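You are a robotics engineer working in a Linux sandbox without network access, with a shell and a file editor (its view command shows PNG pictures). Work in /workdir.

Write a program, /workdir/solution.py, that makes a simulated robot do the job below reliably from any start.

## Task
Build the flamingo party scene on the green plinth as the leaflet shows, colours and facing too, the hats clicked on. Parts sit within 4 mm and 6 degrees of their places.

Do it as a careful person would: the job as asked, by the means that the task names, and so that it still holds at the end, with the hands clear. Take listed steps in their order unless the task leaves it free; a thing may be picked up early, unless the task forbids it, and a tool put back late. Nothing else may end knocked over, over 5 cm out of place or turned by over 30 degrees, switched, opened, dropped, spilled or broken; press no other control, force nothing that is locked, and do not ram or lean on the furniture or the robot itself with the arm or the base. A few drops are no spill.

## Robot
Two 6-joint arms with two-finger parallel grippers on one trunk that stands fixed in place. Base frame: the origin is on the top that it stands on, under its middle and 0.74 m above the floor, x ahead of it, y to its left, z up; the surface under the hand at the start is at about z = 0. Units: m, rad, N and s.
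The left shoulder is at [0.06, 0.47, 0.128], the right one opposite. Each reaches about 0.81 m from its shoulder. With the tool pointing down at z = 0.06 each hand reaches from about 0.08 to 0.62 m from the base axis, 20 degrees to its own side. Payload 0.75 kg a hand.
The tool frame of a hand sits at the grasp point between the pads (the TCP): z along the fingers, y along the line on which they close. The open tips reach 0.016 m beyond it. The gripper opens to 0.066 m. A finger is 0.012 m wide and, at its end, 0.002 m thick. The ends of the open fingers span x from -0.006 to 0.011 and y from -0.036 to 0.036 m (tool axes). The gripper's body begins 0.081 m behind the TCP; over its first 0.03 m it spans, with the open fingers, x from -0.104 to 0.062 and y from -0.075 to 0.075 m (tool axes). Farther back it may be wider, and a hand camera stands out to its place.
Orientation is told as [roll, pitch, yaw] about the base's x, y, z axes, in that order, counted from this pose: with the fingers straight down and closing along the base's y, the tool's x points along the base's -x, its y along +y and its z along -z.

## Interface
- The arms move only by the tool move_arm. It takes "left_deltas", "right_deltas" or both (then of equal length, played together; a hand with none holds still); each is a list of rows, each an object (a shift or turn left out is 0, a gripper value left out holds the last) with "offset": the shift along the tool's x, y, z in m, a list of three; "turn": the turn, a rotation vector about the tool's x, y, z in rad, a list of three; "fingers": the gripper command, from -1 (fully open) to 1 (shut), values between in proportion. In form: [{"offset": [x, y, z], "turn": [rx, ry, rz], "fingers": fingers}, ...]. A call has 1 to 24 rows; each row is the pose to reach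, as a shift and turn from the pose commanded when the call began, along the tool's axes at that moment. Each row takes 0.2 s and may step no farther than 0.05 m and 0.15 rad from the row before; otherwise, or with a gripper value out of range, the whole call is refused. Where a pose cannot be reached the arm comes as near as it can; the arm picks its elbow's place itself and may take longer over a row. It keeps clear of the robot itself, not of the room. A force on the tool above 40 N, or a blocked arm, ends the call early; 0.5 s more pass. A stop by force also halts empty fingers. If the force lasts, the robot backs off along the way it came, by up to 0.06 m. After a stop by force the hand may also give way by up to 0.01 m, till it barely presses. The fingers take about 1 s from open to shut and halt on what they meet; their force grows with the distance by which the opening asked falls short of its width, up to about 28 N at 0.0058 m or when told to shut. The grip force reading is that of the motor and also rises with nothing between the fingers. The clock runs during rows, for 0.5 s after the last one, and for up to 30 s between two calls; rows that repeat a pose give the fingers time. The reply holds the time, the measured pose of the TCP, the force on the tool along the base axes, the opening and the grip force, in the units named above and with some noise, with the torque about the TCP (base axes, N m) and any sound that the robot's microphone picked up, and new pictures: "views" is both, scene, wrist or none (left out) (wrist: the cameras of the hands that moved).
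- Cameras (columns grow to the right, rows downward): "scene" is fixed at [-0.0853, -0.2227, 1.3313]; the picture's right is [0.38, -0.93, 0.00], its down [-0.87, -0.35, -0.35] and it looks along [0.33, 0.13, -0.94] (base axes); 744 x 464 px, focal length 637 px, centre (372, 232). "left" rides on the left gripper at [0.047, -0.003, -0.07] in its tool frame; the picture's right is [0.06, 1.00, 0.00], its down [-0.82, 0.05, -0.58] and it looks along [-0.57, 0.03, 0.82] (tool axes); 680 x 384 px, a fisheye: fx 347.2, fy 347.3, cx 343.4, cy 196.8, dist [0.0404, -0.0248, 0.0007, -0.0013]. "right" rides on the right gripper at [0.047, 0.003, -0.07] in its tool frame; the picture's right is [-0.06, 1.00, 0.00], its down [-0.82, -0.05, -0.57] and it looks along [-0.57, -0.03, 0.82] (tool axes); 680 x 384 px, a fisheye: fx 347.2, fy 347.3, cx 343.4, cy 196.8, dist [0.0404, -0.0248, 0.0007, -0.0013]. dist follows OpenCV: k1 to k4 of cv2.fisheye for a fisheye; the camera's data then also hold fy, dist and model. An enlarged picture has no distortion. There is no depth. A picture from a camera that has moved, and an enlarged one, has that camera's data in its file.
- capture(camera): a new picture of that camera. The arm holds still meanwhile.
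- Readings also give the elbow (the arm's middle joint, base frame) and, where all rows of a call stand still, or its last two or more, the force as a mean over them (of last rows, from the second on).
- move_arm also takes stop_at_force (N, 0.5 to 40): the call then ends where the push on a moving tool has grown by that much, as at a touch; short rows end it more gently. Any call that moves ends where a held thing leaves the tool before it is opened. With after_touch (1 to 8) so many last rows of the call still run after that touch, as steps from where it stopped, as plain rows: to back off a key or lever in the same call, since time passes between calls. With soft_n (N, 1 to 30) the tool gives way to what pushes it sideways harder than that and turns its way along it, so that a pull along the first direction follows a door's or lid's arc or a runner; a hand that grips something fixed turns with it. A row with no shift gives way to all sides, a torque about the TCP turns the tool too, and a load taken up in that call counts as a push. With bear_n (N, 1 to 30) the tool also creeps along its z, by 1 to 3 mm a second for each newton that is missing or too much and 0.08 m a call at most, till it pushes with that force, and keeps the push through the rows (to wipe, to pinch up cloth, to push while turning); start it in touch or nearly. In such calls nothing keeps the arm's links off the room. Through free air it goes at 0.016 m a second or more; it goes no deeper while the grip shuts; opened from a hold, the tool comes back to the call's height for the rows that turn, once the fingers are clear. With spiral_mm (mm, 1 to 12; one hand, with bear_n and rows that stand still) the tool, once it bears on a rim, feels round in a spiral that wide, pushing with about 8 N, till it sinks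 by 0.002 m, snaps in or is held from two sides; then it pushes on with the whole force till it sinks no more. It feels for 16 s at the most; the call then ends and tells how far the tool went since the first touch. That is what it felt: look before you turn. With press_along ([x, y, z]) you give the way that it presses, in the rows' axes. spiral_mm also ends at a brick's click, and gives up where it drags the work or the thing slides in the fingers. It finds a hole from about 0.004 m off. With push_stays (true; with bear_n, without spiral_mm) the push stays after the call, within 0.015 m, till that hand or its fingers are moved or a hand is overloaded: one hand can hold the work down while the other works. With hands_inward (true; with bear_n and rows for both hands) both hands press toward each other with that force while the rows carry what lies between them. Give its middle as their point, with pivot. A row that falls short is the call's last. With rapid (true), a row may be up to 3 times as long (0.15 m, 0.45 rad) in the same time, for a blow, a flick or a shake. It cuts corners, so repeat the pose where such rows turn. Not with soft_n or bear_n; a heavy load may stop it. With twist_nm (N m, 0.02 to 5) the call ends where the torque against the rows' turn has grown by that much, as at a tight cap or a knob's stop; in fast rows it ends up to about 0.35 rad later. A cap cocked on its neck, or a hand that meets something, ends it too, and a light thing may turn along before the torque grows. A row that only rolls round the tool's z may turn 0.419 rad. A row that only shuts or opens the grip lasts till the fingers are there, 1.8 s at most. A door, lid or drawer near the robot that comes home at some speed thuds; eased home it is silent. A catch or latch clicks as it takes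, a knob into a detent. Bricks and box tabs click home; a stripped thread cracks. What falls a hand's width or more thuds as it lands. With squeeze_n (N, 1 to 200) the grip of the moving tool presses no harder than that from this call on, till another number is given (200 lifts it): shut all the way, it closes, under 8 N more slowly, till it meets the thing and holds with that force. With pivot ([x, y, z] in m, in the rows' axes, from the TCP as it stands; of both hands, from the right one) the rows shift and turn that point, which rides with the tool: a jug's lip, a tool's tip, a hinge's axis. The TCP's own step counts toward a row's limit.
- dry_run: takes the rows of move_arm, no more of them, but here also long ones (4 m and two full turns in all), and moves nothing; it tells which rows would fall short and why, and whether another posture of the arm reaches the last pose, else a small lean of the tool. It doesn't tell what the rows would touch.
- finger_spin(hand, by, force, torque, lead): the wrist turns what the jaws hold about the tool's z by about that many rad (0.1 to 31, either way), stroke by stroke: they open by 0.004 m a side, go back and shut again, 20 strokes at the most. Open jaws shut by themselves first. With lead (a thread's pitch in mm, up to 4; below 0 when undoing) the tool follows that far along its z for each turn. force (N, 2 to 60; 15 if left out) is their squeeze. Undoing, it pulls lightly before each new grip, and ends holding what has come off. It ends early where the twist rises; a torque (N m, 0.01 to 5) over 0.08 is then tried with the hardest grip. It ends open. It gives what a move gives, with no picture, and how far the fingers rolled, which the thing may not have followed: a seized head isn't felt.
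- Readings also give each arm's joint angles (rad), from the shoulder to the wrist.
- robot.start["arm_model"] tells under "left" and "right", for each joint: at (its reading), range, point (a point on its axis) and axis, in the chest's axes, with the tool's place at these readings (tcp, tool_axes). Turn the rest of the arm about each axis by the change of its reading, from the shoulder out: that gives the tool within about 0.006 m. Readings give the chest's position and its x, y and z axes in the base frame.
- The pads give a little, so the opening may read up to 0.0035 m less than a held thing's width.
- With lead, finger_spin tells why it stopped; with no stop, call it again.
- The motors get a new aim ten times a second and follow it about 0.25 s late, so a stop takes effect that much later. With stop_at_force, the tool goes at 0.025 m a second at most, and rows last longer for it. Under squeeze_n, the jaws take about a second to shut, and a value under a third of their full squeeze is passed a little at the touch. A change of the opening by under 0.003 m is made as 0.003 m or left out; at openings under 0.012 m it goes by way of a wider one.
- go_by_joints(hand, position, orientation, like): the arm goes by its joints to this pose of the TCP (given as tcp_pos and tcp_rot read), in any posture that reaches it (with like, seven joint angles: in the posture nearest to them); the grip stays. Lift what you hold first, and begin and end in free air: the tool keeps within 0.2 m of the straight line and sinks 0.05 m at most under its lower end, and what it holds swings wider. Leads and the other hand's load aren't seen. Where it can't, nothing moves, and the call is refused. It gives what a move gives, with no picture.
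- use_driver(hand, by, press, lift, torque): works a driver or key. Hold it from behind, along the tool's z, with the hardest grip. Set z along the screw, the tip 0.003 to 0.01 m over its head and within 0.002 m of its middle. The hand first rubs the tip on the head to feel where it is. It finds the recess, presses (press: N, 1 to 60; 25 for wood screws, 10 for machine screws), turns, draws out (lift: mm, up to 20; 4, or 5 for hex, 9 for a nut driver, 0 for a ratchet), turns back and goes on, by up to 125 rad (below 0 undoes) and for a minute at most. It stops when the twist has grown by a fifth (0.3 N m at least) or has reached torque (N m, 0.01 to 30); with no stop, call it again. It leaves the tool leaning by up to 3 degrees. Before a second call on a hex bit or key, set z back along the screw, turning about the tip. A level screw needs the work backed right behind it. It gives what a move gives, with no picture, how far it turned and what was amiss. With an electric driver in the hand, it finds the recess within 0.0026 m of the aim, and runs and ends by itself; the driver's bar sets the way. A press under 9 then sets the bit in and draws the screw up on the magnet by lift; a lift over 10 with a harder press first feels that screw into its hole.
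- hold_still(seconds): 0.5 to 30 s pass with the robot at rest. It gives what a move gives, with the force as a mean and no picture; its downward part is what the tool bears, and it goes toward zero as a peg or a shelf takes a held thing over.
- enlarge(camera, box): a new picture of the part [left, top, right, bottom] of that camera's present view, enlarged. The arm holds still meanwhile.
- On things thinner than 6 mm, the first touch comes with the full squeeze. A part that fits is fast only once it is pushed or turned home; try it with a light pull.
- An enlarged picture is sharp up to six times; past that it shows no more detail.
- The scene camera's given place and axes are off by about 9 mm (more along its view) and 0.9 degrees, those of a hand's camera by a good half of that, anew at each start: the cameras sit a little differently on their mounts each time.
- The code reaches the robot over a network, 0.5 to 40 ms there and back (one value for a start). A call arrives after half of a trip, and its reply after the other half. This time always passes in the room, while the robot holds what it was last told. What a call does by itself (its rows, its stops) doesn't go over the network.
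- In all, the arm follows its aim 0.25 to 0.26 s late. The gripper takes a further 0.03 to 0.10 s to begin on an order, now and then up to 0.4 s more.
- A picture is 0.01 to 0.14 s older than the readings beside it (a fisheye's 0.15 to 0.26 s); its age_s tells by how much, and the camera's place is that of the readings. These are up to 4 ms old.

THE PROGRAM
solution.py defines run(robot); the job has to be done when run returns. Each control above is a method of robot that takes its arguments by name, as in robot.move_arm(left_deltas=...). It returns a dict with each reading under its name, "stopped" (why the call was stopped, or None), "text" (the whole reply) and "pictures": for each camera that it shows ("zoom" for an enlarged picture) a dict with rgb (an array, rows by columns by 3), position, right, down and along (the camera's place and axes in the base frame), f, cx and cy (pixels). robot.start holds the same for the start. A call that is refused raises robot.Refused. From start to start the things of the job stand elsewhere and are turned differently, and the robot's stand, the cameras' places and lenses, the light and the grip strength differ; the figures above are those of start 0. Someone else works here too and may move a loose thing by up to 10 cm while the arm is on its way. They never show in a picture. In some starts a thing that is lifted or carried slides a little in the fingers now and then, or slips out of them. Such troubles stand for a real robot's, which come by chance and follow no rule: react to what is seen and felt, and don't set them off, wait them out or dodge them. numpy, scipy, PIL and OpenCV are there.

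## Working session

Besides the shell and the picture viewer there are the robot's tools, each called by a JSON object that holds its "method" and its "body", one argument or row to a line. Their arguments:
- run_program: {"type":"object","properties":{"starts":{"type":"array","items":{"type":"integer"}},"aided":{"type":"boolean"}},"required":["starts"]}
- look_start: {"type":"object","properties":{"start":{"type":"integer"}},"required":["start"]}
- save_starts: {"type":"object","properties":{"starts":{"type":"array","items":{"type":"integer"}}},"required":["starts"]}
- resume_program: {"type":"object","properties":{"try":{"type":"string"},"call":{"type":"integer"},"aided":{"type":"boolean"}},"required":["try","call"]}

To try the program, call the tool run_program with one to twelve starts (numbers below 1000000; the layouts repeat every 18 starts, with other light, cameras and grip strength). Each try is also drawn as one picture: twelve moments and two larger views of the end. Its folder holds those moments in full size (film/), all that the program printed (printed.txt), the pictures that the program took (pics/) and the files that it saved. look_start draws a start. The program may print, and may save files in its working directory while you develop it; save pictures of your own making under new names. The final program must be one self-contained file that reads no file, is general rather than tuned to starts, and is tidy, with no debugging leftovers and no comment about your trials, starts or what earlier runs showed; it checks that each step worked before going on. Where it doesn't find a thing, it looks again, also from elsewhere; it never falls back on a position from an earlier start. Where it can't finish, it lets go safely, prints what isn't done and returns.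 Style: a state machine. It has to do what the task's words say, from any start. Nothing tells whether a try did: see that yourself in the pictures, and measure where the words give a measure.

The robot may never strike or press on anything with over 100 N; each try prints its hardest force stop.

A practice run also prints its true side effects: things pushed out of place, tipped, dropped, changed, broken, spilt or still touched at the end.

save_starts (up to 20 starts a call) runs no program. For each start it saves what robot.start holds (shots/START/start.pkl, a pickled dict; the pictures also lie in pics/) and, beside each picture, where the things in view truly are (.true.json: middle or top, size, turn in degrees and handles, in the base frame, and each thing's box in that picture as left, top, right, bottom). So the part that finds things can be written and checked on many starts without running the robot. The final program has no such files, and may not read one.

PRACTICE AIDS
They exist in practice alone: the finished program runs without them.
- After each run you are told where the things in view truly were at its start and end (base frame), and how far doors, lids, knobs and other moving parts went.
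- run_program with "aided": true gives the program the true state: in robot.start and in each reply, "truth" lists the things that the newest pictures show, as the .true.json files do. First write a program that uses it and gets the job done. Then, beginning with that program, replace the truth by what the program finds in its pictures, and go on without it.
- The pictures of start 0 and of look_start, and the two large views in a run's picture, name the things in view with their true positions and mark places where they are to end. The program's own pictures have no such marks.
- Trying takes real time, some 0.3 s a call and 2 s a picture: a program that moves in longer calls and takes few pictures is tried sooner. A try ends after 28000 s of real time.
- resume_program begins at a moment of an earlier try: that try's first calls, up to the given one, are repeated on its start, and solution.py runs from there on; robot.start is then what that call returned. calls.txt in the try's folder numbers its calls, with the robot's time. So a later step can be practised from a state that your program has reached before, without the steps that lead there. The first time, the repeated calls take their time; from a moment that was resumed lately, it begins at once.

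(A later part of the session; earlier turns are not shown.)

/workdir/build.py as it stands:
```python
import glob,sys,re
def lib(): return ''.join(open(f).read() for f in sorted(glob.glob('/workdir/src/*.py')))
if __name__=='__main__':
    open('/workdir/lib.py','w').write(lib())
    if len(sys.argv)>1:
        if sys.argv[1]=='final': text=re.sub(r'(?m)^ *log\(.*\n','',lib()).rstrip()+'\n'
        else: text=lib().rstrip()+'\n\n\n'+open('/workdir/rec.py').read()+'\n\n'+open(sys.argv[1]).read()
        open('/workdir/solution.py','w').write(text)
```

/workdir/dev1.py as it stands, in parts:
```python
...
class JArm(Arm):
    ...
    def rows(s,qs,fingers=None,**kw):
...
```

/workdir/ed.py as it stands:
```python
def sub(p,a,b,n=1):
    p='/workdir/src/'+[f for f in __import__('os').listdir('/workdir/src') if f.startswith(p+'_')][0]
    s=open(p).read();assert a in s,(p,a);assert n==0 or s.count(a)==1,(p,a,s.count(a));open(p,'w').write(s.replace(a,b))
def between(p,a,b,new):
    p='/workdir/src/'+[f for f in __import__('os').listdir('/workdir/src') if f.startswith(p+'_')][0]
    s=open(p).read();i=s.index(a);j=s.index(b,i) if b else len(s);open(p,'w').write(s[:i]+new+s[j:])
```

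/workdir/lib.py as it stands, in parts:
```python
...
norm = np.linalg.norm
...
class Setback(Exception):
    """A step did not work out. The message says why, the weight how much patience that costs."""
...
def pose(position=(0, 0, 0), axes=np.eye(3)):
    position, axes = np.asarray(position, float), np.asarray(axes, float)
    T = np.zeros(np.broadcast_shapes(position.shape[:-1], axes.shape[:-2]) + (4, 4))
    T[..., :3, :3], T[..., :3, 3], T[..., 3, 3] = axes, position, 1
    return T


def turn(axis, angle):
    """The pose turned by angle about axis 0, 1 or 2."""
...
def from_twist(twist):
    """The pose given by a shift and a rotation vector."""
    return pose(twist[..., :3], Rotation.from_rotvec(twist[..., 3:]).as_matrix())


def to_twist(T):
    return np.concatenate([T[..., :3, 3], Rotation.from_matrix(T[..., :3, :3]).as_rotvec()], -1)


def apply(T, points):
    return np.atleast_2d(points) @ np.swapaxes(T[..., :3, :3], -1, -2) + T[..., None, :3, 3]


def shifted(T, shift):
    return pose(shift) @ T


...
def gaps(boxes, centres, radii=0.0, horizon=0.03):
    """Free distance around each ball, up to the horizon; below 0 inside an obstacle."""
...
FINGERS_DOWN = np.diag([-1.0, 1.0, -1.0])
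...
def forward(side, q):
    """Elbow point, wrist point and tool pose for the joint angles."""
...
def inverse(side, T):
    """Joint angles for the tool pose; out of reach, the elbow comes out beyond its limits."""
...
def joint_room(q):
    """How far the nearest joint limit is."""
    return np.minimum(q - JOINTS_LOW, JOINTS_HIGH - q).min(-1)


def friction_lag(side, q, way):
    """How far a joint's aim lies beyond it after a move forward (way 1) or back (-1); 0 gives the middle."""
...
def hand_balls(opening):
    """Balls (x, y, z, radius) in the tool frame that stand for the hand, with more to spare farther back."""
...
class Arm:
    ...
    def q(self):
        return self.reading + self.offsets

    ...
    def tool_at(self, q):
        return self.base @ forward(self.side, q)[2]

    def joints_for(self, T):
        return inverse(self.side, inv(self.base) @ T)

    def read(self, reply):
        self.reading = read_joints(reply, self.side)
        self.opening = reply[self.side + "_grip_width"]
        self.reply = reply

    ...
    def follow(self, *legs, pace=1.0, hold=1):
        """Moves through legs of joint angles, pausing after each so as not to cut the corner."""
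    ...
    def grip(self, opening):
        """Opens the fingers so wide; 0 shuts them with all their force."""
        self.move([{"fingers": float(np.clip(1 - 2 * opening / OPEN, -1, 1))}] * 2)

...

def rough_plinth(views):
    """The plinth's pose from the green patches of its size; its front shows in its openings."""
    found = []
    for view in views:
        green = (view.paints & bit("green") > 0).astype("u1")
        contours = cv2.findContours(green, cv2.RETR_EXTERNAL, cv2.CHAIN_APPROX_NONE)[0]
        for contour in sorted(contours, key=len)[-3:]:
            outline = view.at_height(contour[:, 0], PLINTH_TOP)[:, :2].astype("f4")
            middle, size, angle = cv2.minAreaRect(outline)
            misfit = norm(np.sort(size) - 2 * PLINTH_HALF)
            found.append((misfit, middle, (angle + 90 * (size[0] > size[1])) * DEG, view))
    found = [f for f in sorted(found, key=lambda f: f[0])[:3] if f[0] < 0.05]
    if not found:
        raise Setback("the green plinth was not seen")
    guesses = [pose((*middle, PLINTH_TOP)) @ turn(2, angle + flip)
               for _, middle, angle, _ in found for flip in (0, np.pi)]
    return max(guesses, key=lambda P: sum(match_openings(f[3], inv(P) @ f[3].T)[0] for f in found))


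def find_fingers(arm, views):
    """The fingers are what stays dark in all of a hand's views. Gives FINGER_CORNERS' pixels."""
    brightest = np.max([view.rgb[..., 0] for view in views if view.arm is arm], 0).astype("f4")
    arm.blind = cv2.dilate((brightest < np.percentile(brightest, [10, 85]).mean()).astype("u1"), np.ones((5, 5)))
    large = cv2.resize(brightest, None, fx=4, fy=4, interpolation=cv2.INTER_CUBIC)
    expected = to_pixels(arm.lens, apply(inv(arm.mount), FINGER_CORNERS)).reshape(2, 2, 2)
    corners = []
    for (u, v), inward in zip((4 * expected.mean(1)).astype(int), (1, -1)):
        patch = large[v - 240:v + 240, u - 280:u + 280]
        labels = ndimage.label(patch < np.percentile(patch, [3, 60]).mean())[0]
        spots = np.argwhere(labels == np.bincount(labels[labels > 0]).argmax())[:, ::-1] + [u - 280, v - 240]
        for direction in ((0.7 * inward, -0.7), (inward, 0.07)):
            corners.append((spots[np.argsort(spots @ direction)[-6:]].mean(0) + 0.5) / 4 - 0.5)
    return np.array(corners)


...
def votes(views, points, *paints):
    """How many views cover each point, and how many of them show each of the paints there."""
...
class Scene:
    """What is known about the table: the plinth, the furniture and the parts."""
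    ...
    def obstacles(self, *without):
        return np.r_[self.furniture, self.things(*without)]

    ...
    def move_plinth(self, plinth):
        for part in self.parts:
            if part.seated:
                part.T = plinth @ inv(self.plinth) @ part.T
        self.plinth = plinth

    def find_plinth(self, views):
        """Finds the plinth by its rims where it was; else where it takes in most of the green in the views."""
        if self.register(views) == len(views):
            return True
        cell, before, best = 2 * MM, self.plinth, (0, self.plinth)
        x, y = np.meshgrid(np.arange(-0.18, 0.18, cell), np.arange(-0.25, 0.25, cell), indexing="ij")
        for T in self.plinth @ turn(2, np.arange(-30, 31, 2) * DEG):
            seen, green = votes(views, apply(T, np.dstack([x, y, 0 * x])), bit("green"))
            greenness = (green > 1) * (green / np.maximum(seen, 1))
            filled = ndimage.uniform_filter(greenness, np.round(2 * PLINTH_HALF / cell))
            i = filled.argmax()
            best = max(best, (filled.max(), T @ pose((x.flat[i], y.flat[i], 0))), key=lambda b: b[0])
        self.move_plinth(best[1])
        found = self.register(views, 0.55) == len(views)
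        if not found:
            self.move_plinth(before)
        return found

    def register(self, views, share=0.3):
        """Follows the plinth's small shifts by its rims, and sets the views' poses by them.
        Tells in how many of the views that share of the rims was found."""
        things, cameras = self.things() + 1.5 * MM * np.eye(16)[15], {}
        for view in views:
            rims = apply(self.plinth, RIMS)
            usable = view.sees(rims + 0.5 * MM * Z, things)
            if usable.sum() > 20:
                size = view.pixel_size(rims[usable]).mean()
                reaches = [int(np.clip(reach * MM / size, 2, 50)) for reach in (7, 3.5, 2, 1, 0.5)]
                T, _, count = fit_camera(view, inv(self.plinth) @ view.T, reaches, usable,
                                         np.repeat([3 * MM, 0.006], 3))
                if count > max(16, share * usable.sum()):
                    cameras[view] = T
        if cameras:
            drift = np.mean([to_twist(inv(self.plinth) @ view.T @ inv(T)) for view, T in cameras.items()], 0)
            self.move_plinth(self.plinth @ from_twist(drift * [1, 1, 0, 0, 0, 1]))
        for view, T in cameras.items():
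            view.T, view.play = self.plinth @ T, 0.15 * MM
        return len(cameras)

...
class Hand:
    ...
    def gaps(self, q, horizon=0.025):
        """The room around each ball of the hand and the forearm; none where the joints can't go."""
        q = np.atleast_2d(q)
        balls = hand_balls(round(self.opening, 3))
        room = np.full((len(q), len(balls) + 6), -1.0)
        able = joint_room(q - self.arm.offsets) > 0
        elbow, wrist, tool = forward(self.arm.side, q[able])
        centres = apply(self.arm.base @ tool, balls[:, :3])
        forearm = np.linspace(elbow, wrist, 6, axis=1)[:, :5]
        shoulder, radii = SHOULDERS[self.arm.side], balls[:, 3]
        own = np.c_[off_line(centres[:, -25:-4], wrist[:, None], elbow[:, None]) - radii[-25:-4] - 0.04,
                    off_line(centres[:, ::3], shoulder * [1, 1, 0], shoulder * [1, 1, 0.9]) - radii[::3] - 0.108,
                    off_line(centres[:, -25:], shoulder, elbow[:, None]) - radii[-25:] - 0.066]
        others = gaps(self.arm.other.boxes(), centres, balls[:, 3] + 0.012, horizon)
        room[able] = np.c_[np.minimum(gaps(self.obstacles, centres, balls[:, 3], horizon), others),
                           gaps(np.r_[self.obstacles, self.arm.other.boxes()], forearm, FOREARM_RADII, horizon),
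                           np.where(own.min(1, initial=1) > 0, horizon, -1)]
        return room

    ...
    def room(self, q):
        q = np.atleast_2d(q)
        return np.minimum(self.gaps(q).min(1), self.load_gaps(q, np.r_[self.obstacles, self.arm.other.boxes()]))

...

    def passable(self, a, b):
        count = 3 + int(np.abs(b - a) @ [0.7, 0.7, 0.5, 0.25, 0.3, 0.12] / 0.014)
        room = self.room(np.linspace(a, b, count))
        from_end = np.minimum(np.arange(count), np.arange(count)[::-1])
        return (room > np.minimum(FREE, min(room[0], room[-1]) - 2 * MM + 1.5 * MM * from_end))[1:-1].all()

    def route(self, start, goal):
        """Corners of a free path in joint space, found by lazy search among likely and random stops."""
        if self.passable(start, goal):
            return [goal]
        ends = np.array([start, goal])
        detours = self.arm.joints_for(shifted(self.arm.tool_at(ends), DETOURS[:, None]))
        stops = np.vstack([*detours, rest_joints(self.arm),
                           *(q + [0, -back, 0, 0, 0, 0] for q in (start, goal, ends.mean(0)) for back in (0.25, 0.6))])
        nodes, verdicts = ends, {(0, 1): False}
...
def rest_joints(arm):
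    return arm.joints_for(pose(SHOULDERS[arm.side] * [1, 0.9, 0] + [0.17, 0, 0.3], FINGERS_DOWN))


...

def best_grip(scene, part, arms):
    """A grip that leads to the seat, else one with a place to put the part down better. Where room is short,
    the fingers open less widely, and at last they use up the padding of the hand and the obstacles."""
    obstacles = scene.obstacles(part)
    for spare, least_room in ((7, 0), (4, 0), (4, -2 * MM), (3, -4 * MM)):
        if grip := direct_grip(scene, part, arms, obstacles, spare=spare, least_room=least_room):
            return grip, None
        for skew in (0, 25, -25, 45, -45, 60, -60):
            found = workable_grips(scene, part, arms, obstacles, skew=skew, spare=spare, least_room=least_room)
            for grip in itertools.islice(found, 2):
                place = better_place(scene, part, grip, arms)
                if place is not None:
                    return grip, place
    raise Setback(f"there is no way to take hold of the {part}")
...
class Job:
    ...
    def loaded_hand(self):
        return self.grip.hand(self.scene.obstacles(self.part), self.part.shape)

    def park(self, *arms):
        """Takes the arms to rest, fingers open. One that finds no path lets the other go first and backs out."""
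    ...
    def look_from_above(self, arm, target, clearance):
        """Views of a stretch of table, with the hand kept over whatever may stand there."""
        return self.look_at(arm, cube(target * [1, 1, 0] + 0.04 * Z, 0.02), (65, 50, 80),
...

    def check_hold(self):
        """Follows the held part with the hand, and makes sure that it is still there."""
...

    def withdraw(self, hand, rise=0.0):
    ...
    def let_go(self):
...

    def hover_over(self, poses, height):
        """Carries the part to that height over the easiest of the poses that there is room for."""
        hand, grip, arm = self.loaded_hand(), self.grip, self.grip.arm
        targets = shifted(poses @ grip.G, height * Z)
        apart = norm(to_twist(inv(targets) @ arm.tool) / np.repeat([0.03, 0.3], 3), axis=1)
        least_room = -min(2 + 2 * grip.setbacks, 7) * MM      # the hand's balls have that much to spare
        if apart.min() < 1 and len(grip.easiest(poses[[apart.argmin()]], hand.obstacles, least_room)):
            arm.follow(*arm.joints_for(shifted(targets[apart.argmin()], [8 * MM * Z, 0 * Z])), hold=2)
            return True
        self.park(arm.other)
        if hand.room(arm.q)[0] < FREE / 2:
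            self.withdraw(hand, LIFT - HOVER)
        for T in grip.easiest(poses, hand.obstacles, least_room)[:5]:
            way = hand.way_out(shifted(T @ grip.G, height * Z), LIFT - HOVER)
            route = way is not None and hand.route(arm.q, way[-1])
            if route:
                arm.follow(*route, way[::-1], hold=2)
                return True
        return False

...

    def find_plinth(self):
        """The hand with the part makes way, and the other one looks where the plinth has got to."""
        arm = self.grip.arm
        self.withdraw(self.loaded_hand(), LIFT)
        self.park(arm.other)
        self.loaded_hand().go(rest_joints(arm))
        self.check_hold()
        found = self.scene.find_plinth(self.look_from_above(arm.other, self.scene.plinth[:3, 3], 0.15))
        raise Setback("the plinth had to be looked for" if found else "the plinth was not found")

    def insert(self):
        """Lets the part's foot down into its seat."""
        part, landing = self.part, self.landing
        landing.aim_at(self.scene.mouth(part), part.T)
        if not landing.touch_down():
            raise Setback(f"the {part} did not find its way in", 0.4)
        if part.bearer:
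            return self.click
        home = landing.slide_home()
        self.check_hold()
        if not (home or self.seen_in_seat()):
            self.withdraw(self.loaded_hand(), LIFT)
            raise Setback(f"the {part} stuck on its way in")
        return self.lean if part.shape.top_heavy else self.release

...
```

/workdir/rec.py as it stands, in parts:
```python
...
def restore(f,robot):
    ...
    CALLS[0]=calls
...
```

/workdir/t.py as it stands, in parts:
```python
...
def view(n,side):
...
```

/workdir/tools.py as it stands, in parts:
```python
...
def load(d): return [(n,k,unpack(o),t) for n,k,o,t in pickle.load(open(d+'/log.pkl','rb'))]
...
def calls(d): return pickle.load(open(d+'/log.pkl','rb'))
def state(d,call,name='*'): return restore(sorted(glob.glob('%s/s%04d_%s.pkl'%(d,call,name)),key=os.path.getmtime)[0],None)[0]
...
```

View /workdir/runs/033_start82/film.png

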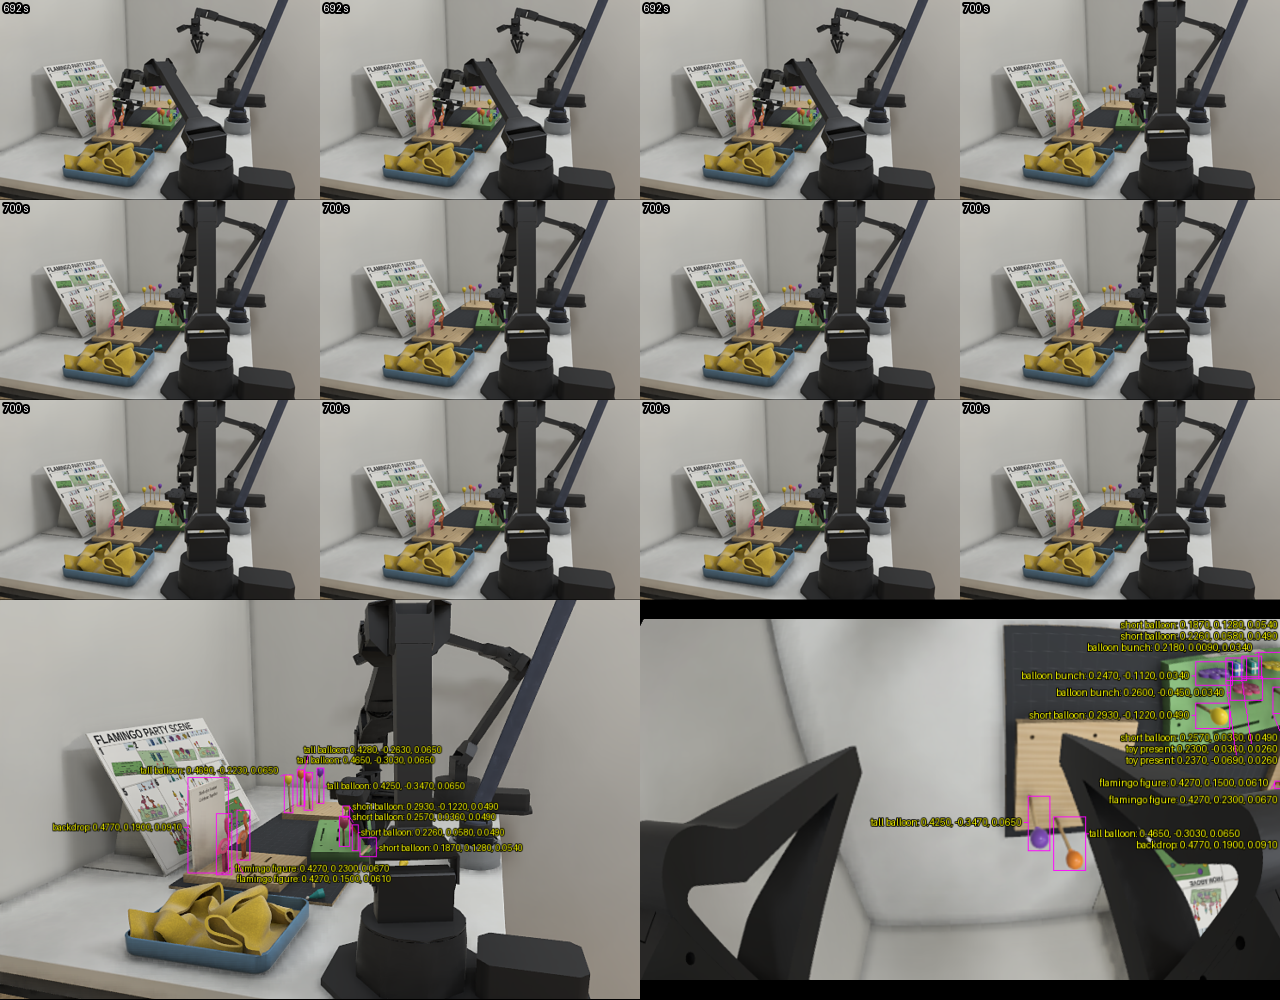

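```bash
cd /workdir
cp t.py v82.py; cat > t1.py <<'EOF'
from v82 import *
job=state(d31,401,'measure');S=job.scene;job.part.T=None
P0=S.plinth
for pair,side in [((455,457),'left'),((509,511),'right'),((523,525),'right')]:
    S.move_plinth(P0);V=[view(n,side) for n in pair]
    reg=S.register
    def spy(views,share=.3):
        before=S.plinth;n=reg(views,share);print('  register',share,1000*to_twist(inv(P0)@before),'->',n,1000*to_twist(inv(P0)@S.plinth));return n
    S.register=spy;t=time.time()
    print(pair,S.find_plinth(V),time.time()-t);del S.register
EOF
export OMP_NUM_THREADS=1 OPENBLAS_NUM_THREADS=1; python3 t1.py
```

```text
  register 0.3 [-0.  0.  0. -0. -0.  0.] -> 0 [-0.  0.  0. -0. -0.  0.]
  register 0.55 [-19.36 -53.19  -0.    -0.    -0.   209.44] -> 0 [-19.36 -53.19  -0.    -0.    -0.   209.44]
(455, 457) False 0.8339691162109375
  register 0.3 [-0.  0.  0. -0. -0.  0.] -> 0 [-0.  0.  0. -0. -0.  0.]
  register 0.55 [-26.21 -18.9   -0.    -0.    -0.   244.35] -> 0 [-26.21 -18.9   -0.    -0.    -0.   244.35]
(509, 511) False 0.8477749824523926
  register 0.3 [-0.  0.  0. -0. -0.  0.] -> 0 [-0.  0.  0. -0. -0.  0.]
  register 0.55 [-26.69 -16.96  -0.    -0.    -0.   244.35] -> 0 [-26.69 -16.96  -0.    -0.    -0.   244.35]
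(523, 525) False 0.7994701862335205
```

```bash
cd /workdir && cat > audit.py <<'EOF'
"""audit.py RUN [starts]: fast rows that the model gives little room, and calls that end beyond the soft limits"""
from tools import *
run=int(sys.argv[1])
for d in sorted(glob.glob('/workdir/runs/%03d_start*'%run)):
    if len(sys.argv)>2 and d.split('start')[1] not in sys.argv[2:]: continue
    L=calls(d);files={}
    for f in sorted(glob.glob(d+'/s*.pkl'),key=os.path.getmtime): files[int(os.path.basename(f)[1:5])]=f
    aim={};job=None;out=[];beyond=[];least=[]
    for i,(n,k,o,t) in enumerate(L):
        if i in files:
            job=restore(files[i],None)[0];A={a.side:a for a in job.arms}
        if n=='go_by_joints':
            aim[k['hand']]=inverse(k['hand'],pose(k['position'],Rotation.from_euler('xyz',k['orientation']).as_matrix()@FINGERS_DOWN))
        if n=='move_arm':
            side=next(iter(k))[:-7];rows=k[side+'_deltas']
            if 'offset' in rows[0]:
                T=forward(side,aim[side])[2]@from_twist(np.array([r['offset']+r['turn'] for r in rows]))
                aims=np.r_[aim[side][None],inverse(side,T)];aim[side]=aims[-1]
                if job:
                    a=A[side];q=aims+a.offsets-friction_lag(side,aims,0)
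                    tips=apply(a.tool_at(q),hand_balls(0.03)[::9,:3]);step=norm(np.diff(tips,axis=0),axis=-1).max(1)
                    fast=step>0.018
                    if fast.any():
                        qq=np.concatenate([np.linspace(q[j],q[j+1],4) for j in np.flatnonzero(fast)])
                        hb=hand_balls(round(a.opening,3));ob=job.scene.obstacles(job.part)
                        r=gaps(ob,apply(a.tool_at(qq),hb[:,:3]),hb[:,3]).min(1);least.append(r.min())
                        if r.min()<0.002: out.append('%d %s %s %.0f@%d/%d'%(i+1,t,side[0],1000*r.min(),r.argmin(),len(r)))
        if job and 'left_tcp_pos' in o:
            for a in job.arms: a.read(o)
            if n=='move_arm' and joint_room(A[side].reading)<0: beyond.append('%d %s %.0f'%(i+1,t,1000*joint_room(A[side].reading)))
    print(d[-11:],'tight:',out,'| beyond:',beyond,flush=True)
EOF
export OMP_NUM_THREADS=1 OPENBLAS_NUM_THREADS=1; time python3 audit.py 27
```

```text
027_start36 tight: ['196 grasp l 1@0/4', '296 release l -15@0/4', '298 release l 1@0/4', '370 grasp r 2@0/4', '409 insert r -1@3/8', '410 insert r 0@0/8', '411 insert r 1@0/8', '412 insert r -0@3/8', '413 insert r 0@3/8', '414 insert r -0@3/8', '415 insert r -0@3/8', '605 insert l 2@7/8', '606 insert l 2@0/8', '611 release l -13@0/4', '637 insert l 1@7/8', '640 release l -3@2/4', '642 release l 0@0/4', '706 lean r 2@1/4'] | beyond: []
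027_start37 tight: ['158 release l -11@0/4', '240 release l -14@0/4', '367 grasp r -0@0/4', '490 release l 2@0/4', '516 insert l 1@7/8', '517 insert l 1@0/8', '518 insert l 1@7/8', '519 insert l 1@0/8', '588 lean r -2@0/4'] | beyond: []
027_start38 tight: ['173 release l -11@0/4', '249 insert l 0@0/4', '267 release l -11@0/4', '492 grasp l 1@0/4', '508 release l 1@0/4', '536 insert l 2@7/8', '537 insert l 1@7/8', '538 insert l 1@7/8', '539 insert l 1@0/8', '540 insert l 2@0/8', '544 release l -2@2/4', '546 release l -0@0/4', '617 release r 1@0/4'] | beyond: []
027_start39 tight: ['97 release r 1@0/4', '163 release l -12@0/4', '237 release l -14@0/4', '254 grasp r 1@0/4', '269 release r -10@0/4', '286 grasp r 1@0/4', '326 insert r 2@3/8', '336 release r -5@0/4', '338 release r -0@3/4', '340 locate r -0@0/72', '354 grasp r 2@2/4', '416 grasp l 1@0/4', '480 release l 0@0/4', '497 grasp r 1@0/4', '509 release r -4@0/4', '540 lean r 1@0/4', '570 lean r -3@0/4'] | beyond: []
027_start40 tight: ['159 grasp l 1@0/4', '171 release l -14@0/4', '260 release l -14@0/4', '378 grasp l 1@0/4', '405 grasp l 1@0/4', '423 release l -6@0/4', '535 release l -2@2/4', '565 release l -9@0/4', '567 release l 1@0/4', '800 lean r 1@0/4'] | beyond: []
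027_start41 tight: ['156 release l -11@0/4', '227 release l -14@0/4', '262 grasp l 1@0/4', '340 grasp l 1@0/4', '369 grasp r 2@0/4', '517 release l 1@0/4', '546 lean r 2@0/4', '577 lean r -10@0/4', '580 release r 1@0/4'] | beyond: []
027_start42 tight: ['192 release l -12@0/4', '276 release l -14@0/4', '322 grasp l 1@0/4', '334 release l -7@0/4', '381 grasp r 2@0/4', '452 grasp l -0@0/4', '496 release l -0@0/4', '526 release l -3@2/4', '528 release l 1@0/4', '586 insert r -0@0/4', '596 lean r 1@0/4'] | beyond: []
027_start43 tight: ['257 release l -13@0/4', '303 grasp r 1@0/4', '378 grasp r 1@0/4', '495 release l 0@0/4', '524 release l -9@0/4', '526 release l 1@0/4', '556 lean r 2@0/4'] | beyond: []
027_start44 tight: ['112 release r 1@0/4', '181 release l -12@0/4', '255 insert l 1@0/4', '273 release l -14@0/4', '374 grasp r 1@0/4', '493 release l -2@0/4', '520 insert l 1@7/8', '521 insert l 1@0/8', '526 release l -3@2/4', '528 release l -0@0/4'] | beyond: []
027_start45 tight: ['182 release l -12@0/4', '250 release l -14@0/4', '389 grasp r 1@0/4', '494 release l 1@0/4', '521 insert l 2@7/8', '522 insert l 2@0/8', '526 release l -4@0/4', '528 release l -0@0/4', '555 lean r 0@0/4', '641 lean r 1@3/4'] | beyond: []
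027_start46 tight: ['228 release l -13@0/4', '246 grasp r 0@0/4', '298 grasp r 2@1/4', '459 grasp l 1@0/4', '513 release l -2@1/4', '532 carry l 1@71/76', '538 insert l 2@0/8', '539 insert l 2@7/8', '540 insert l 2@0/8', '543 release l -2@2/4', '545 release l 1@0/4'] | beyond: ['371 approach -22']
027_start47 tight: ['155 release l -12@0/4', '185 insert l 1@0/4', '238 release l -15@0/4', '287 grasp r 1@0/4', '365 grasp r 0@0/4', '482 insert l 2@7/8', '483 insert l 2@0/8', '486 insert l 2@7/8', '490 release l -2@2/4', '540 release r -2@0/4'] | beyond: ['283 approach -12']
real	1m17.942s
user	1m7.876s
sys	0m1.545s
```

```bash
cd /workdir && cat > e10.py <<'EOF'
from ed import *
sub('d','''    def read(self, reply):''','''    def can_take(self, q):
        """Whether the joints can take these angles. One that has come to rest beyond its limit may stay there."""
        low, high = np.minimum(JOINTS_LOW, self.reading - 0.002), np.maximum(JOINTS_HIGH, self.reading + 0.002)
        return ((q - self.offsets > low) & (q - self.offsets < high)).all(-1)

    def read(self, reply):''')
sub('i','able = joint_room(q - self.arm.offsets) > 0\n','able = self.arm.can_take(q)\n')
between('i','    def passable(self, a, b):','    def route(self','''    def passable(self, a, b):
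        """Whether the straight way in joint space is free. From an end that is a little tight, the room must grow."""
        count = 3 + int(np.abs(b - a) @ [0.7, 0.7, 0.5, 0.25, 0.3, 0.12] / 0.014)
        room = self.room(np.linspace(a, b, count))
        first, last = np.where(room > -FREE, room, 0)[[0, -1]]
        growth = 1.5 * MM * np.arange(count) - 2 * MM
        return (room > np.minimum(first + growth, last + growth[::-1]).clip(None, FREE))[1:-1].all()

''')
sub('i','''None)




def best_grip''','''None)


def best_grip''')
sub('e','''def rough_plinth(views):''','''def match_top(view, plinth, cell=1.5 * MM):
    """The pose near the given one in which the edges and openings of the plinth's top fit the view's green."""
    def grid(*halves):
        x, y = np.meshgrid(*(np.arange(-round(h / cell), round(h / cell) + 1) * cell for h in halves), indexing="ij")
        return np.dstack([x, y, 0 * x])
    return None


def rough_plinth(views):''') if 0 else None
EOF
python3 e10.py && cat ed.py && grep -n "reading" mc.py mc2.py | head; python3 - <<'EOF'
import pickle
s=pickle.load(open('/workdir/shots/0/start.pkl','rb'))
print([j['range'] for j in s['arm_model']['right']['joints']] if 'joints' in s['arm_model']['right'] else s['arm_model']['right'])
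EOF
cat mc2.py
```

```text
def sub(p,a,b,n=1):
    p='/workdir/src/'+[f for f in __import__('os').listdir('/workdir/src') if f.startswith(p+'_')][0]
    s=open(p).read();assert a in s,(p,a);assert n==0 or s.count(a)==1,(p,a,s.count(a));open(p,'w').write(s.replace(a,b))
def between(p,a,b,new):
    p='/workdir/src/'+[f for f in __import__('os').listdir('/workdir/src') if f.startswith(p+'_')][0]
    s=open(p).read();i=s.index(a);j=s.index(b,i) if b else len(s);open(p,'w').write(s[:i]+new+s[j:])
mc.py:22:    for a in arms: a.reading=rest_joints(a)-a.offsets
mc2.py:4:def follow(self,*legs,**k): self.reading=np.atleast_2d(legs[-1])[-1]-self.offsets
{'at': [0.87074, 0.11694, 0.0, 1.24599, 0.00122, 1.78931, 0.86813], 'range': [[-3.05433, 3.05433], [-1.81514, 1.22173], [0.0, 0.0], [0.03491, 3.10669], [-3.05433, 3.05433], [-1.8326, 2.19911], [-3.05433, 3.05433]], 'point': [[0.06, -0.47, -0.048], [0.06, -0.47, 0.0], [0.06, -0.47, 0.0], [0.1206, -0.398, 0.291], [0.2467, -0.2483, 0.3323], [0.3097, -0.1735, 0.353], [0.3089, -0.1743, 0.2482]], 'axis': [[0.0, 0.0, 1.0], [-0.7648, 0.6442, 0.0], [0.0, 0.0, 0.0], [-0.7648, 0.6442, 0.0], [0.6303, 0.7484, 0.2065], [-0.765, 0.644, 0.0013], [-0.0077, -0.0072, -0.9999]], 'slides': [False, False, False, False, False, False, False], 'tcp': [0.3083, -0.1749, 0.1532], 'tool_axes': [[-1.0, -0.0021, 0.007], [-0.0022, 1.0, -0.0072], [-0.0069, -0.0072, -1.0]]}
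import mc
from mc import *
G=mc.direct_grip.__globals__
def follow(self,*legs,**k): self.reading=np.atleast_2d(legs[-1])[-1]-self.offsets
Arm.follow=follow
HELD=[None]
def grip(self,o): self.opening=o if o else HELD[0].grip.width-.001
Arm.grip=grip;Arm.look=lambda s:None
class V: play=0;eye=np.zeros(3)
Arm.zoom=lambda s,p:V()
Scene.find=lambda s,p,v:None
G['fit_outline']=lambda part,T,*a,**k:Fit(T,1.,None)
G['log']=lambda *a:None
def chain(n,sig):
    S,p,arms=case(n,sig);job=Job.__new__(Job);HELD[0]=job
    job.__dict__.update(arms=arms,scene=S,part=p,grip=None,landing=None,place=None,way=None,holding=False,views=[],shunned=[],setbacks=0,inspected=False,finishing=0)
    for a in arms:a.opening=OPEN
    h=p.heart;st=job.locate;out=[]
    for _ in range(60):
        name=st.__name__
        try:
            if name=='measure':
                part=p;ends,body=np.outer((-1,1),part.shape.span*Y),np.outer((0.15,0.3),part.shape.height*Z)
                sights=np.r_[apply(S.mouth(part),ends+1*MM*Z),apply(part.T,np.r_[ends,body])]
                job.look_at(job.grip.arm.other,sights,(30,20,40,52),(0.16,0.2,0.26,0.33),job.seat_points());return h,out,'OK'
            if name=='choose':
                if p.setbacks>=PATIENCE: return h,out,'FAIL'
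                job.grip=job.place=None;st=job.locate;continue
            st=st()
        except Setback as s: out.append(name+': '+str(s));st=job.after(s)
    return h,out,'FAIL'
if __name__=='__main__':
    for n in range(*map(int,sys.argv[1:4])):
        t=time.time();h,out,r=chain(n,.025);print(n,r,(h*1000).round(),'%.0fs'%(time.time()-t),out[:3],len(out),flush=True)
```

```bash
cd /workdir && cat > e10.py <<'EOF'
from ed import *
sub('e','''def find_fingers(arm, views):''','''def match_top(views, plinth):
    """The pose near the given one in which the edges and openings of the plinth's top fit the views' green."""
    cell, trials = 1.5 * MM, []
    x, y = np.meshgrid(np.arange(-140, 141) * cell, np.arange(-180, 181) * cell, indexing="ij")
    top = (np.abs(x) < PLINTH_HALF[0]) & (np.abs(y) < PLINTH_HALF[1])
    for u, v, length, width in np.r_[SLOTS, np.c_[HOLES, np.full(HOLES.shape, HOLE_RADIUS)]]:
        top &= (np.abs(x - u) > length) | (np.abs(y - v) > width)
    top = top[90:-90, 85:-85].astype("f4")
    pattern = cv2.GaussianBlur(top, None, 1) - 0.9 * cv2.GaussianBlur(top, None, 3)
    for T in plinth @ turn(2, np.arange(-40, 40.1, 1.25) * DEG):
        seen, green = votes(views, apply(T, np.dstack([x, y, 0 * x])), bit("green")).astype("f4")
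        match = cv2.filter2D(2 * green - seen, -1, pattern, borderType=cv2.BORDER_CONSTANT)
        trials.append((match.max(), T @ pose((x.flat[match.argmax()], y.flat[match.argmax()], 0))))
    return max(trials, key=lambda trial: trial[0])[1]


def find_fingers(arm, views):''')
between('h','    def find_plinth(self, views):','    def register(self','''    def find_plinth(self, views):
        """Looks for a plinth that has been pushed aside. It is found if its rims show in two of the views."""
        before = self.plinth
        self.move_plinth(match_top(views, before))
        found = self.register(views, 0.55) > 1
        if not found:
            self.move_plinth(before)
        return found

''')
EOF
python3 e10.py; cat > t1.py <<'EOF'
from v82 import *
job=state(d31,401,'measure');S=job.scene;job.part.T=None
P0=S.plinth;print('truth about (-34.5, 3, 227)')
G=Scene.register.__globals__;fc=G['fit_camera'];shares=[]
def spy(view,T,reaches,usable,slack):
    r=fc(view,T,reaches,usable,slack);shares.append(round(r[2]/usable.sum(),2));return r
G['fit_camera']=spy
ims=[]
for pair,side in [((455,457),'left'),((509,511),'right'),((523,525),'right'),((581,583),'right'),((609,611),'right')]:
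    for off in [(0,0,0),(.05,.06,-.2),(-.09,0.03,.5)]:
        S.move_plinth(P0@pose((*off[:2],0))@turn(2,off[2]));V=[view(n,side) for n in pair];shares.clear()
        t=time.time();m=match_top(V,S.plinth);t=time.time()-t
        print(pair,off,1000*to_twist(inv(P0)@m)[[0,1,5]],S.find_plinth(V),1000*to_twist(inv(P0)@S.plinth)[[0,1,5]],shares,'%.1fs'%t)
EOF
export OMP_NUM_THREADS=1 OPENBLAS_NUM_THREADS=1; python3 t1.py
```

```text
truth about (-34.5, 3, 227)
(455, 457) (0, 0, 0) [-34.17   1.64 218.17] True [-34.08   2.49 228.19] [np.float64(0.9), np.float64(0.95)] 4.1s
(455, 457) (0.05, 0.06, -0.2) [-33.09   1.42 236.33] True [-34.07   2.48 228.65] [np.float64(0.9), np.float64(0.95)] 4.0s
(455, 457) (-0.09, 0.03, 0.5) [-33.8    1.97 238.2 ] True [-34.07   2.47 228.68] [np.float64(0.9), np.float64(0.96)] 3.9s
(509, 511) (0, 0, 0) [-33.03   3.43 218.17] True [-33.48   3.28 229.62] [np.float64(0.94), np.float64(0.99)] 3.8s
(509, 511) (0.05, 0.06, -0.2) [-33.44   2.87 236.33] True [-33.49   3.28 229.88] [np.float64(0.94), np.float64(0.98)] 3.7s
(509, 511) (-0.09, 0.03, 0.5) [-33.6    4.   216.38] True [-33.48   3.28 229.58] [np.float64(0.94), np.float64(0.99)] 3.6s
(523, 525) (0, 0, 0) [-33.03   3.43 218.17] True [-33.54   3.21 229.57] [np.float64(0.91), np.float64(0.97)] 3.5s
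(523, 525) (0.05, 0.06, -0.2) [-33.8    4.33 236.33] True [-33.54   3.21 229.74] [np.float64(0.92), np.float64(0.96)] 3.5s
(523, 525) (-0.09, 0.03, 0.5) [-33.6    4.   216.38] True [-33.54   3.21 229.5 ] [np.float64(0.91), np.float64(0.97)] 3.5s
(581, 583) (0, 0, 0) [-33.03   3.43 218.17] True [-33.44   3.15 229.38] [np.float64(0.92), np.float64(0.98)] 3.6s
(581, 583) (0.05, 0.06, -0.2) [-33.44   2.87 236.33] True [-33.44   3.14 229.82] [np.float64(0.92), np.float64(0.98)] 3.4s
(581, 583) (-0.09, 0.03, 0.5) [-33.28   2.54 216.38] True [-33.44   3.14 229.5 ] [np.float64(0.92), np.float64(0.98)] 3.8s
(609, 611) (0, 0, 0) [-33.45   4.17 239.98] True [-33.7    3.12 229.76] [np.float64(0.95), np.float64(0.95)] 3.8s
(609, 611) (0.05, 0.06, -0.2) [-33.44   2.87 236.33] True [-33.7    3.12 229.73] [np.float64(0.94), np.float64(0.95)] 3.6s
(609, 611) (-0.09, 0.03, 0.5) [-33.28   2.54 216.38] True [-33.7    3.13 229.36] [np.float64(0.94), np.float64(0.97)] 3.7s
```

```bash
cd /workdir && cat > e10.py <<'EOF'
from ed import *
between('k','    def find_plinth(self):','    def insert(self):','''    def find_plinth(self):
        """The hand with the part makes way, and the other one looks where the plinth has got to.
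        Without it the job ends: the hands could not even keep clear of it."""
        arm, views = self.grip.arm, []
        self.withdraw(self.loaded_hand(), LIFT)
        self.park(arm.other)
        self.loaded_hand().go(rest_joints(arm))
        self.check_hold()
        for _ in range(3):
            views += self.look_from_above(arm.other, self.scene.plinth[:3, 3], 0.15)
            self.shunned += [view.eye for view in views[-2:]]
            if self.scene.find_plinth(views):
                raise Setback("the plinth had to be looked for")
        self.part.trouble = "the plinth was not found"
        return self.finish

''')
sub('k','''    def hover_over(self, poses, height):''','''    def give_up_hold(self):
        """Lets go; a part that is still held is first lowered as far as there is room."""
        if self.holding:
            arm = self.grip.arm
            way = arm.joints_for(shifted(arm.tool, np.outer(np.arange(0, 0.4, 0.004), -Z)))
            self.holding = False
            arm.follow(arm.q, *[way[np.logical_and.accumulate(self.loaded_hand().room(way) > 0)]], pace=0.3)
        self.let_go()

    def hover_over(self, poses, height):''')
EOF
python3 e10.py; grep -c "== .* find_plinth" runs/02[5-9]*/dev.txt | grep -v ":0"; cat src/f_shapes.py | sed -n 1,198p
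```

```text
runs/026_start18/dev.txt:1
# ------------------------------------------------------------ the kit's parts
# A part's frame: origin in the middle of its foot, z up along it; flat parts lie in its yz plane.
# Measures are given in mm. The paint "own" stands for the part's colour.

@dataclass
class Piece:
    """A convex solid: its corners, its paint, and the obstacle that it makes."""
    corners: np.ndarray
    paint: str
    box: np.ndarray


def lathed(profile, paint="own", y=0):
    """A piece turned from (height, radius) pairs."""
    height, radius = np.array(profile).T * MM
    rings = heading(np.arange(20) * 18 * DEG) * radius[:, None, None] + height[:, None, None] * Z + y * MM * Y
    length = np.ptp(height)
    rounding = min(radius.max() if length > 1.5 * radius.max() else 0.6 * radius.max(), length / 2)
    half = np.array([radius.max(), radius.max(), length / 2]) - rounding
    return Piece(rings.reshape(-1, 3), paint, box(pose((0, y * MM, height.min() + length / 2)), half, rounding))


def cut(outline, paint="own", thickness=4):
    """A piece cut from a board along an outline of (y, z) pairs."""
    outline = np.array(outline, "f4")
    corners = np.array([(x, *point) for x in (-thickness / 2, thickness / 2) for point in outline]) * MM
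    middle, size, angle = cv2.minAreaRect(outline)
    T = pose(np.r_[0, middle] * MM) @ turn(0, angle * DEG)
    return Piece(corners, paint, box(T, np.r_[thickness, size] / 2 * MM))


def oblong(left, right, bottom, top):
    return [(left, bottom), (right, bottom), (right, top), (left, top)]


def oval(y, z, half_width, half_height):
    return heading(np.arange(24) * 15 * DEG)[:, :2] * (half_width, half_height) + (y, z)


def strip(a, b, width):
    side = unit(np.subtract(b, a)[::-1] * (1, -1)) * width / 2
    return [a + side, b + side, b - side, a - side]


@dataclass
class Shape:
    kind: str
    pieces: list
    heart: tuple    # the middle of its thickest coloured stretch (y, z)
    marks: list     # points that show a paint: position, the way that they face or 0, paint
    holds: list     # where the fingers may close: place (y, z), width, turn about z or None for any, cost
    turns: int      # how many turns about z leave it alike; 0 for all
    play: tuple     # how far off along x and y its foot still enters its seat
    depth: float = 14

    def __post_init__(self):
        self.heart = np.r_[0, self.heart] * MM
        self.depth, self.play = self.depth * MM, np.array(self.play) * MM
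        self.boxes = np.vstack([piece.box for piece in self.pieces])
        self.corners = np.vstack([piece.corners for piece in self.pieces])
        self.starts = np.cumsum([len(piece.corners) for piece in self.pieces])[:-1]
        self.height = self.corners[:, 2].max()
        self.chamfered = self.turns == 0 and self.depth > 10 * MM
        self.top_heavy = self.turns == 0 and self.height > 0.1
        self.span = self.corners[self.corners[:, 2] < 0.5 * MM, 1].max()
        self.balls = np.vstack([balls_of(row) for row in self.boxes])
        self.mark_points, self.mark_normals = (np.array([np.broadcast_to(m[k], 3) for m in self.marks]) for k in (0, 1))
        self.mark_points = self.mark_points * MM


def balls_of(row):
    """Balls (x, y, z, radius) that fill a rounded box."""
    radius = row[15] + row[12:15].min()
    core = row[12:15] - row[12:15].min()
    spacing = max(5 * MM, core.max() / 6)
    points = np.stack(combinations(*(np.linspace(-h, h, 1 + int(np.ceil(2 * h / spacing - 0.2))) * (h > 0.5 * MM)
                                     for h in core)), -1)
    return np.c_[points @ row[3:12].reshape(3, 3).T + row[:3], np.full(len(points), radius)]


def balloon(kind, length):
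    neck = length - 28.5
    head = [(2, 2.5), (5.8, 6.4), (11.2, 9.3), (17.1, 10.3), (22.2, 9.6), (26.8, 6.4), (28.3, 2.5)]
    pieces = [lathed([(0, 1.45), (1.6, 2.5), (neck, 2.5)], "stick"), lathed([(neck, 3.4), (neck + 2, 2.4)]),
              lathed([(neck + height, radius) for height, radius in head])]
    marks = [((0, 0, neck + height), 0, "own") for height in (3, 7, 17, 25)]
    marks += [((0, 0, height), 0, "stick") for height in np.linspace(4, neck - 4, 5)]
    holds = [((0, neck + 17), 20.5, None, 0)] + [((0, height), 5, None, 2) for height in (neck - 10, neck - 22, 10)]
    return Shape(kind, pieces, (0, neck + 17), marks, holds, 0, (1.1, 1.1))


FOOT = cut(oblong(-15, 15, 0, 16))      # the tab that a flamingo or a bunch stands on
FOOT_SPOTS = [(-12, 3), (12, 3)]


def flamingo(scale):
    """The flamingo looks along y. Its last piece is the peg for the hat."""
    def drawn(*points):
        return (np.array(points) - (0, 14)) * scale + (0, 14)

    body = oval(0, 0, 20, 12.5) @ turn(2, -8 * DEG)[:2, :2] + (-2, 62)
    legs = [[(y, 14), (y + 1, 32), (y, 51)] for y in (-7, 3)]
    neck = [(14, 65), (19.6, 72), (18.8, 79), (12.6, 87), (10.2, 94), (11.3, 102)]
    outlines = [body, oval(14, 103, 6.6, 6.6), [(-29.3, 53), (-17, 54.2), (-21.5, 64.5)]]
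    for line, width in zip(legs + [neck], (4.1, 4.1, 7)):
        outlines += [strip(a, b, width) for a, b in zip(line, line[1:])]
    y, crown = drawn((14.9, 110))[0]
    pieces = [FOOT] + [cut(drawn(*outline)) for outline in outlines]
    pieces += [cut(drawn((19, 99), (29, 94), (29.5, 101), (25.5, 106), (20, 107)), None),
               lathed([(crown - 0.5, 2), (crown + 6.4, 2), (crown + 7.5, 1.3), (crown + 8, 0.3)], "stick", y)]
    spots = drawn((13, 61), (-23, 57), (-2, 52), *neck[1:], *((y, z) for y in (-6.5, 3.5) for z in (25, 38)))
    spots = np.r_[spots, FOOT_SPOTS]
    holds = [(spot, 4, 90, cost) for spot, cost in zip(drawn((-2, 62), (18, 76), (13, 100)), (0, 1.5, 2))]
    holds += [(drawn((-1.6, 34))[0], 15 * scale, 0, 4)]
    return Shape("flamingo", pieces, holds[0][0], [((0, *spot), 0, "own") for spot in spots], holds, 1, (0.4, 0.6))


def bunch():
    rounds = [(-16, 25), (-6, 23.5), (6, 23.5), (16, 25), (-8, 35.1), (8, 35.1)]
    pieces = [FOOT] + [cut(oval(*middle, 8, 8.8)) for middle in rounds]
    spots = [(-21, 23), (21, 23), (-10, 40), (10, 40), (0, 27), (-8, 18), (8, 18), *FOOT_SPOTS]
    marks = [((0, *spot), 0, "own") for spot in spots]
    return Shape("bunch", pieces, (0, 27), marks, [((0, 31), 4, 90, 0), ((0, 23.5), 48, 0, 4)], 1, (0.4, 0.6))


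def present():
    corners = [(x * a, y * b, 13.75 + z * c) for x, y, z in itertools.product((-1, 1), repeat=3)
               for a, b, c in np.array([8, 8, 13.75]) - 0.6 * (1 - np.eye(3))]
    pieces = [Piece(np.array(corners) * MM, "own", box(pose(14 * MM * Z), np.array([8, 8, 14]) * MM))]
    marks = [((0, 0, 28), Z, "white"), ((0, 0, 0), -Z, "own")]
    for normal in (X, Y, -X, -Y):
        marks += [(8 * normal + 23 * Z, normal, "white"), (8 * normal + 5 * Z, normal, "own")]
        marks += [(8 * normal + 5 * np.cross(normal, Z) + height * Z, normal, "own") for height in (3, 25)]
    return Shape("present", pieces, (0, 13), marks, [((0, 22), 16, 0, 0), ((0, 22), 16, 90, 0)], 4, (0.75, 0.75))


def hat():
    pieces = [lathed([(0, 8), (9.4, 8)]), lathed([(9.4, 7.5), (14, 5.76)]), lathed([(14, 5.76), (25.5, 1.4)]),
              lathed([(25.3, 1.5), (26.7, 2.85), (29.1, 2.85), (31, 0.7)], "white")]
    marks = [((0, 0, height), 0, "own") for height in (1, 8, 15, 19, 22)] + [((0, 0, 28), 0, "white")]
    return Shape("hat", pieces, (0, 7), marks, [((0, 5), 16, None, 0)], 0, (1.0, 1.0), 8)


def backdrop():
    pieces = [cut(oblong(-50, 50, 0, 14), "pale"), cut(oblong(-65, 65, 14, 166), "pale")]
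    marks = [((0, y, z), 0, "pale") for y in (-61, 0, 61) for z in (19, 100, 162)]
    holds = [((y, 140), 4, 90, abs(y) / 20) for y in (-35, 0, 35)]
    return Shape("backdrop", pieces, (0, 90), marks, holds, 1, (0.4, 0.5))


@dataclass(eq=False)
class Part:
    colour: str
    shape: Shape
    seat: np.ndarray        # the mouth of its seat, on the plinth or on its bearer
    bearer: "Part" = None
    T: np.ndarray = None    # where it was last seen
    handled: bool = False   # once it has been in the hand, it may have fallen any way
    clicked: bool = False
    seated: bool = False
    lost_at: np.ndarray = None
    setbacks: float = 0
    trouble: str = "its turn did not come"

    def __str__(self):
        return f"{self.colour} {self.shape.kind}"

    @property
    def heart(self):
        return apply(self.T, self.shape.heart)[0]

    def lose(self):
        if self.T is not None:
            self.lost_at, self.T, self.seated = self.heart, None, False

    def paint(self, name):
        return self.colour if name == "own" else name


def kit():
    """The parts in the leaflet's order."""
    def seat(spot, angle=0):
        return pose((*spot[:2], 0)) @ turn(2, angle * DEG)

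    short, tall = balloon("short balloon", 74), balloon("tall balloon", 113)
    flamingos = [Part("orange", flamingo(0.88), seat(SLOTS[4])), Part("pink", flamingo(1), seat(SLOTS[3], 180))]
    return ([Part(colour, present(), seat(slot)) for colour, slot in zip(("teal", "blue"), SLOTS[6:])]
            + [Part(colour, bunch(), seat(SLOTS[i])) for colour, i in (("pink", 2), ("yellow", 0), ("purple", 1))]
            + [Part(colour, short, seat(HOLES[i]))
               for colour, i in (("pink", 1), ("yellow", 2), ("orange", 0), ("purple", 3))]
            + flamingos
            + [Part(colour, hat(), pose(bearer.shape.corners[-20:].mean(0)), bearer)
               for colour, bearer in zip(("yellow", "teal"), flamingos[::-1])]
            + [Part(colour, tall, seat(HOLES[i]))
               for colour, i in (("purple", 5), ("yellow", 4), ("orange", 6), ("pink", 7))]
            + [Part("pale", backdrop(), seat(SLOTS[5]))])
```

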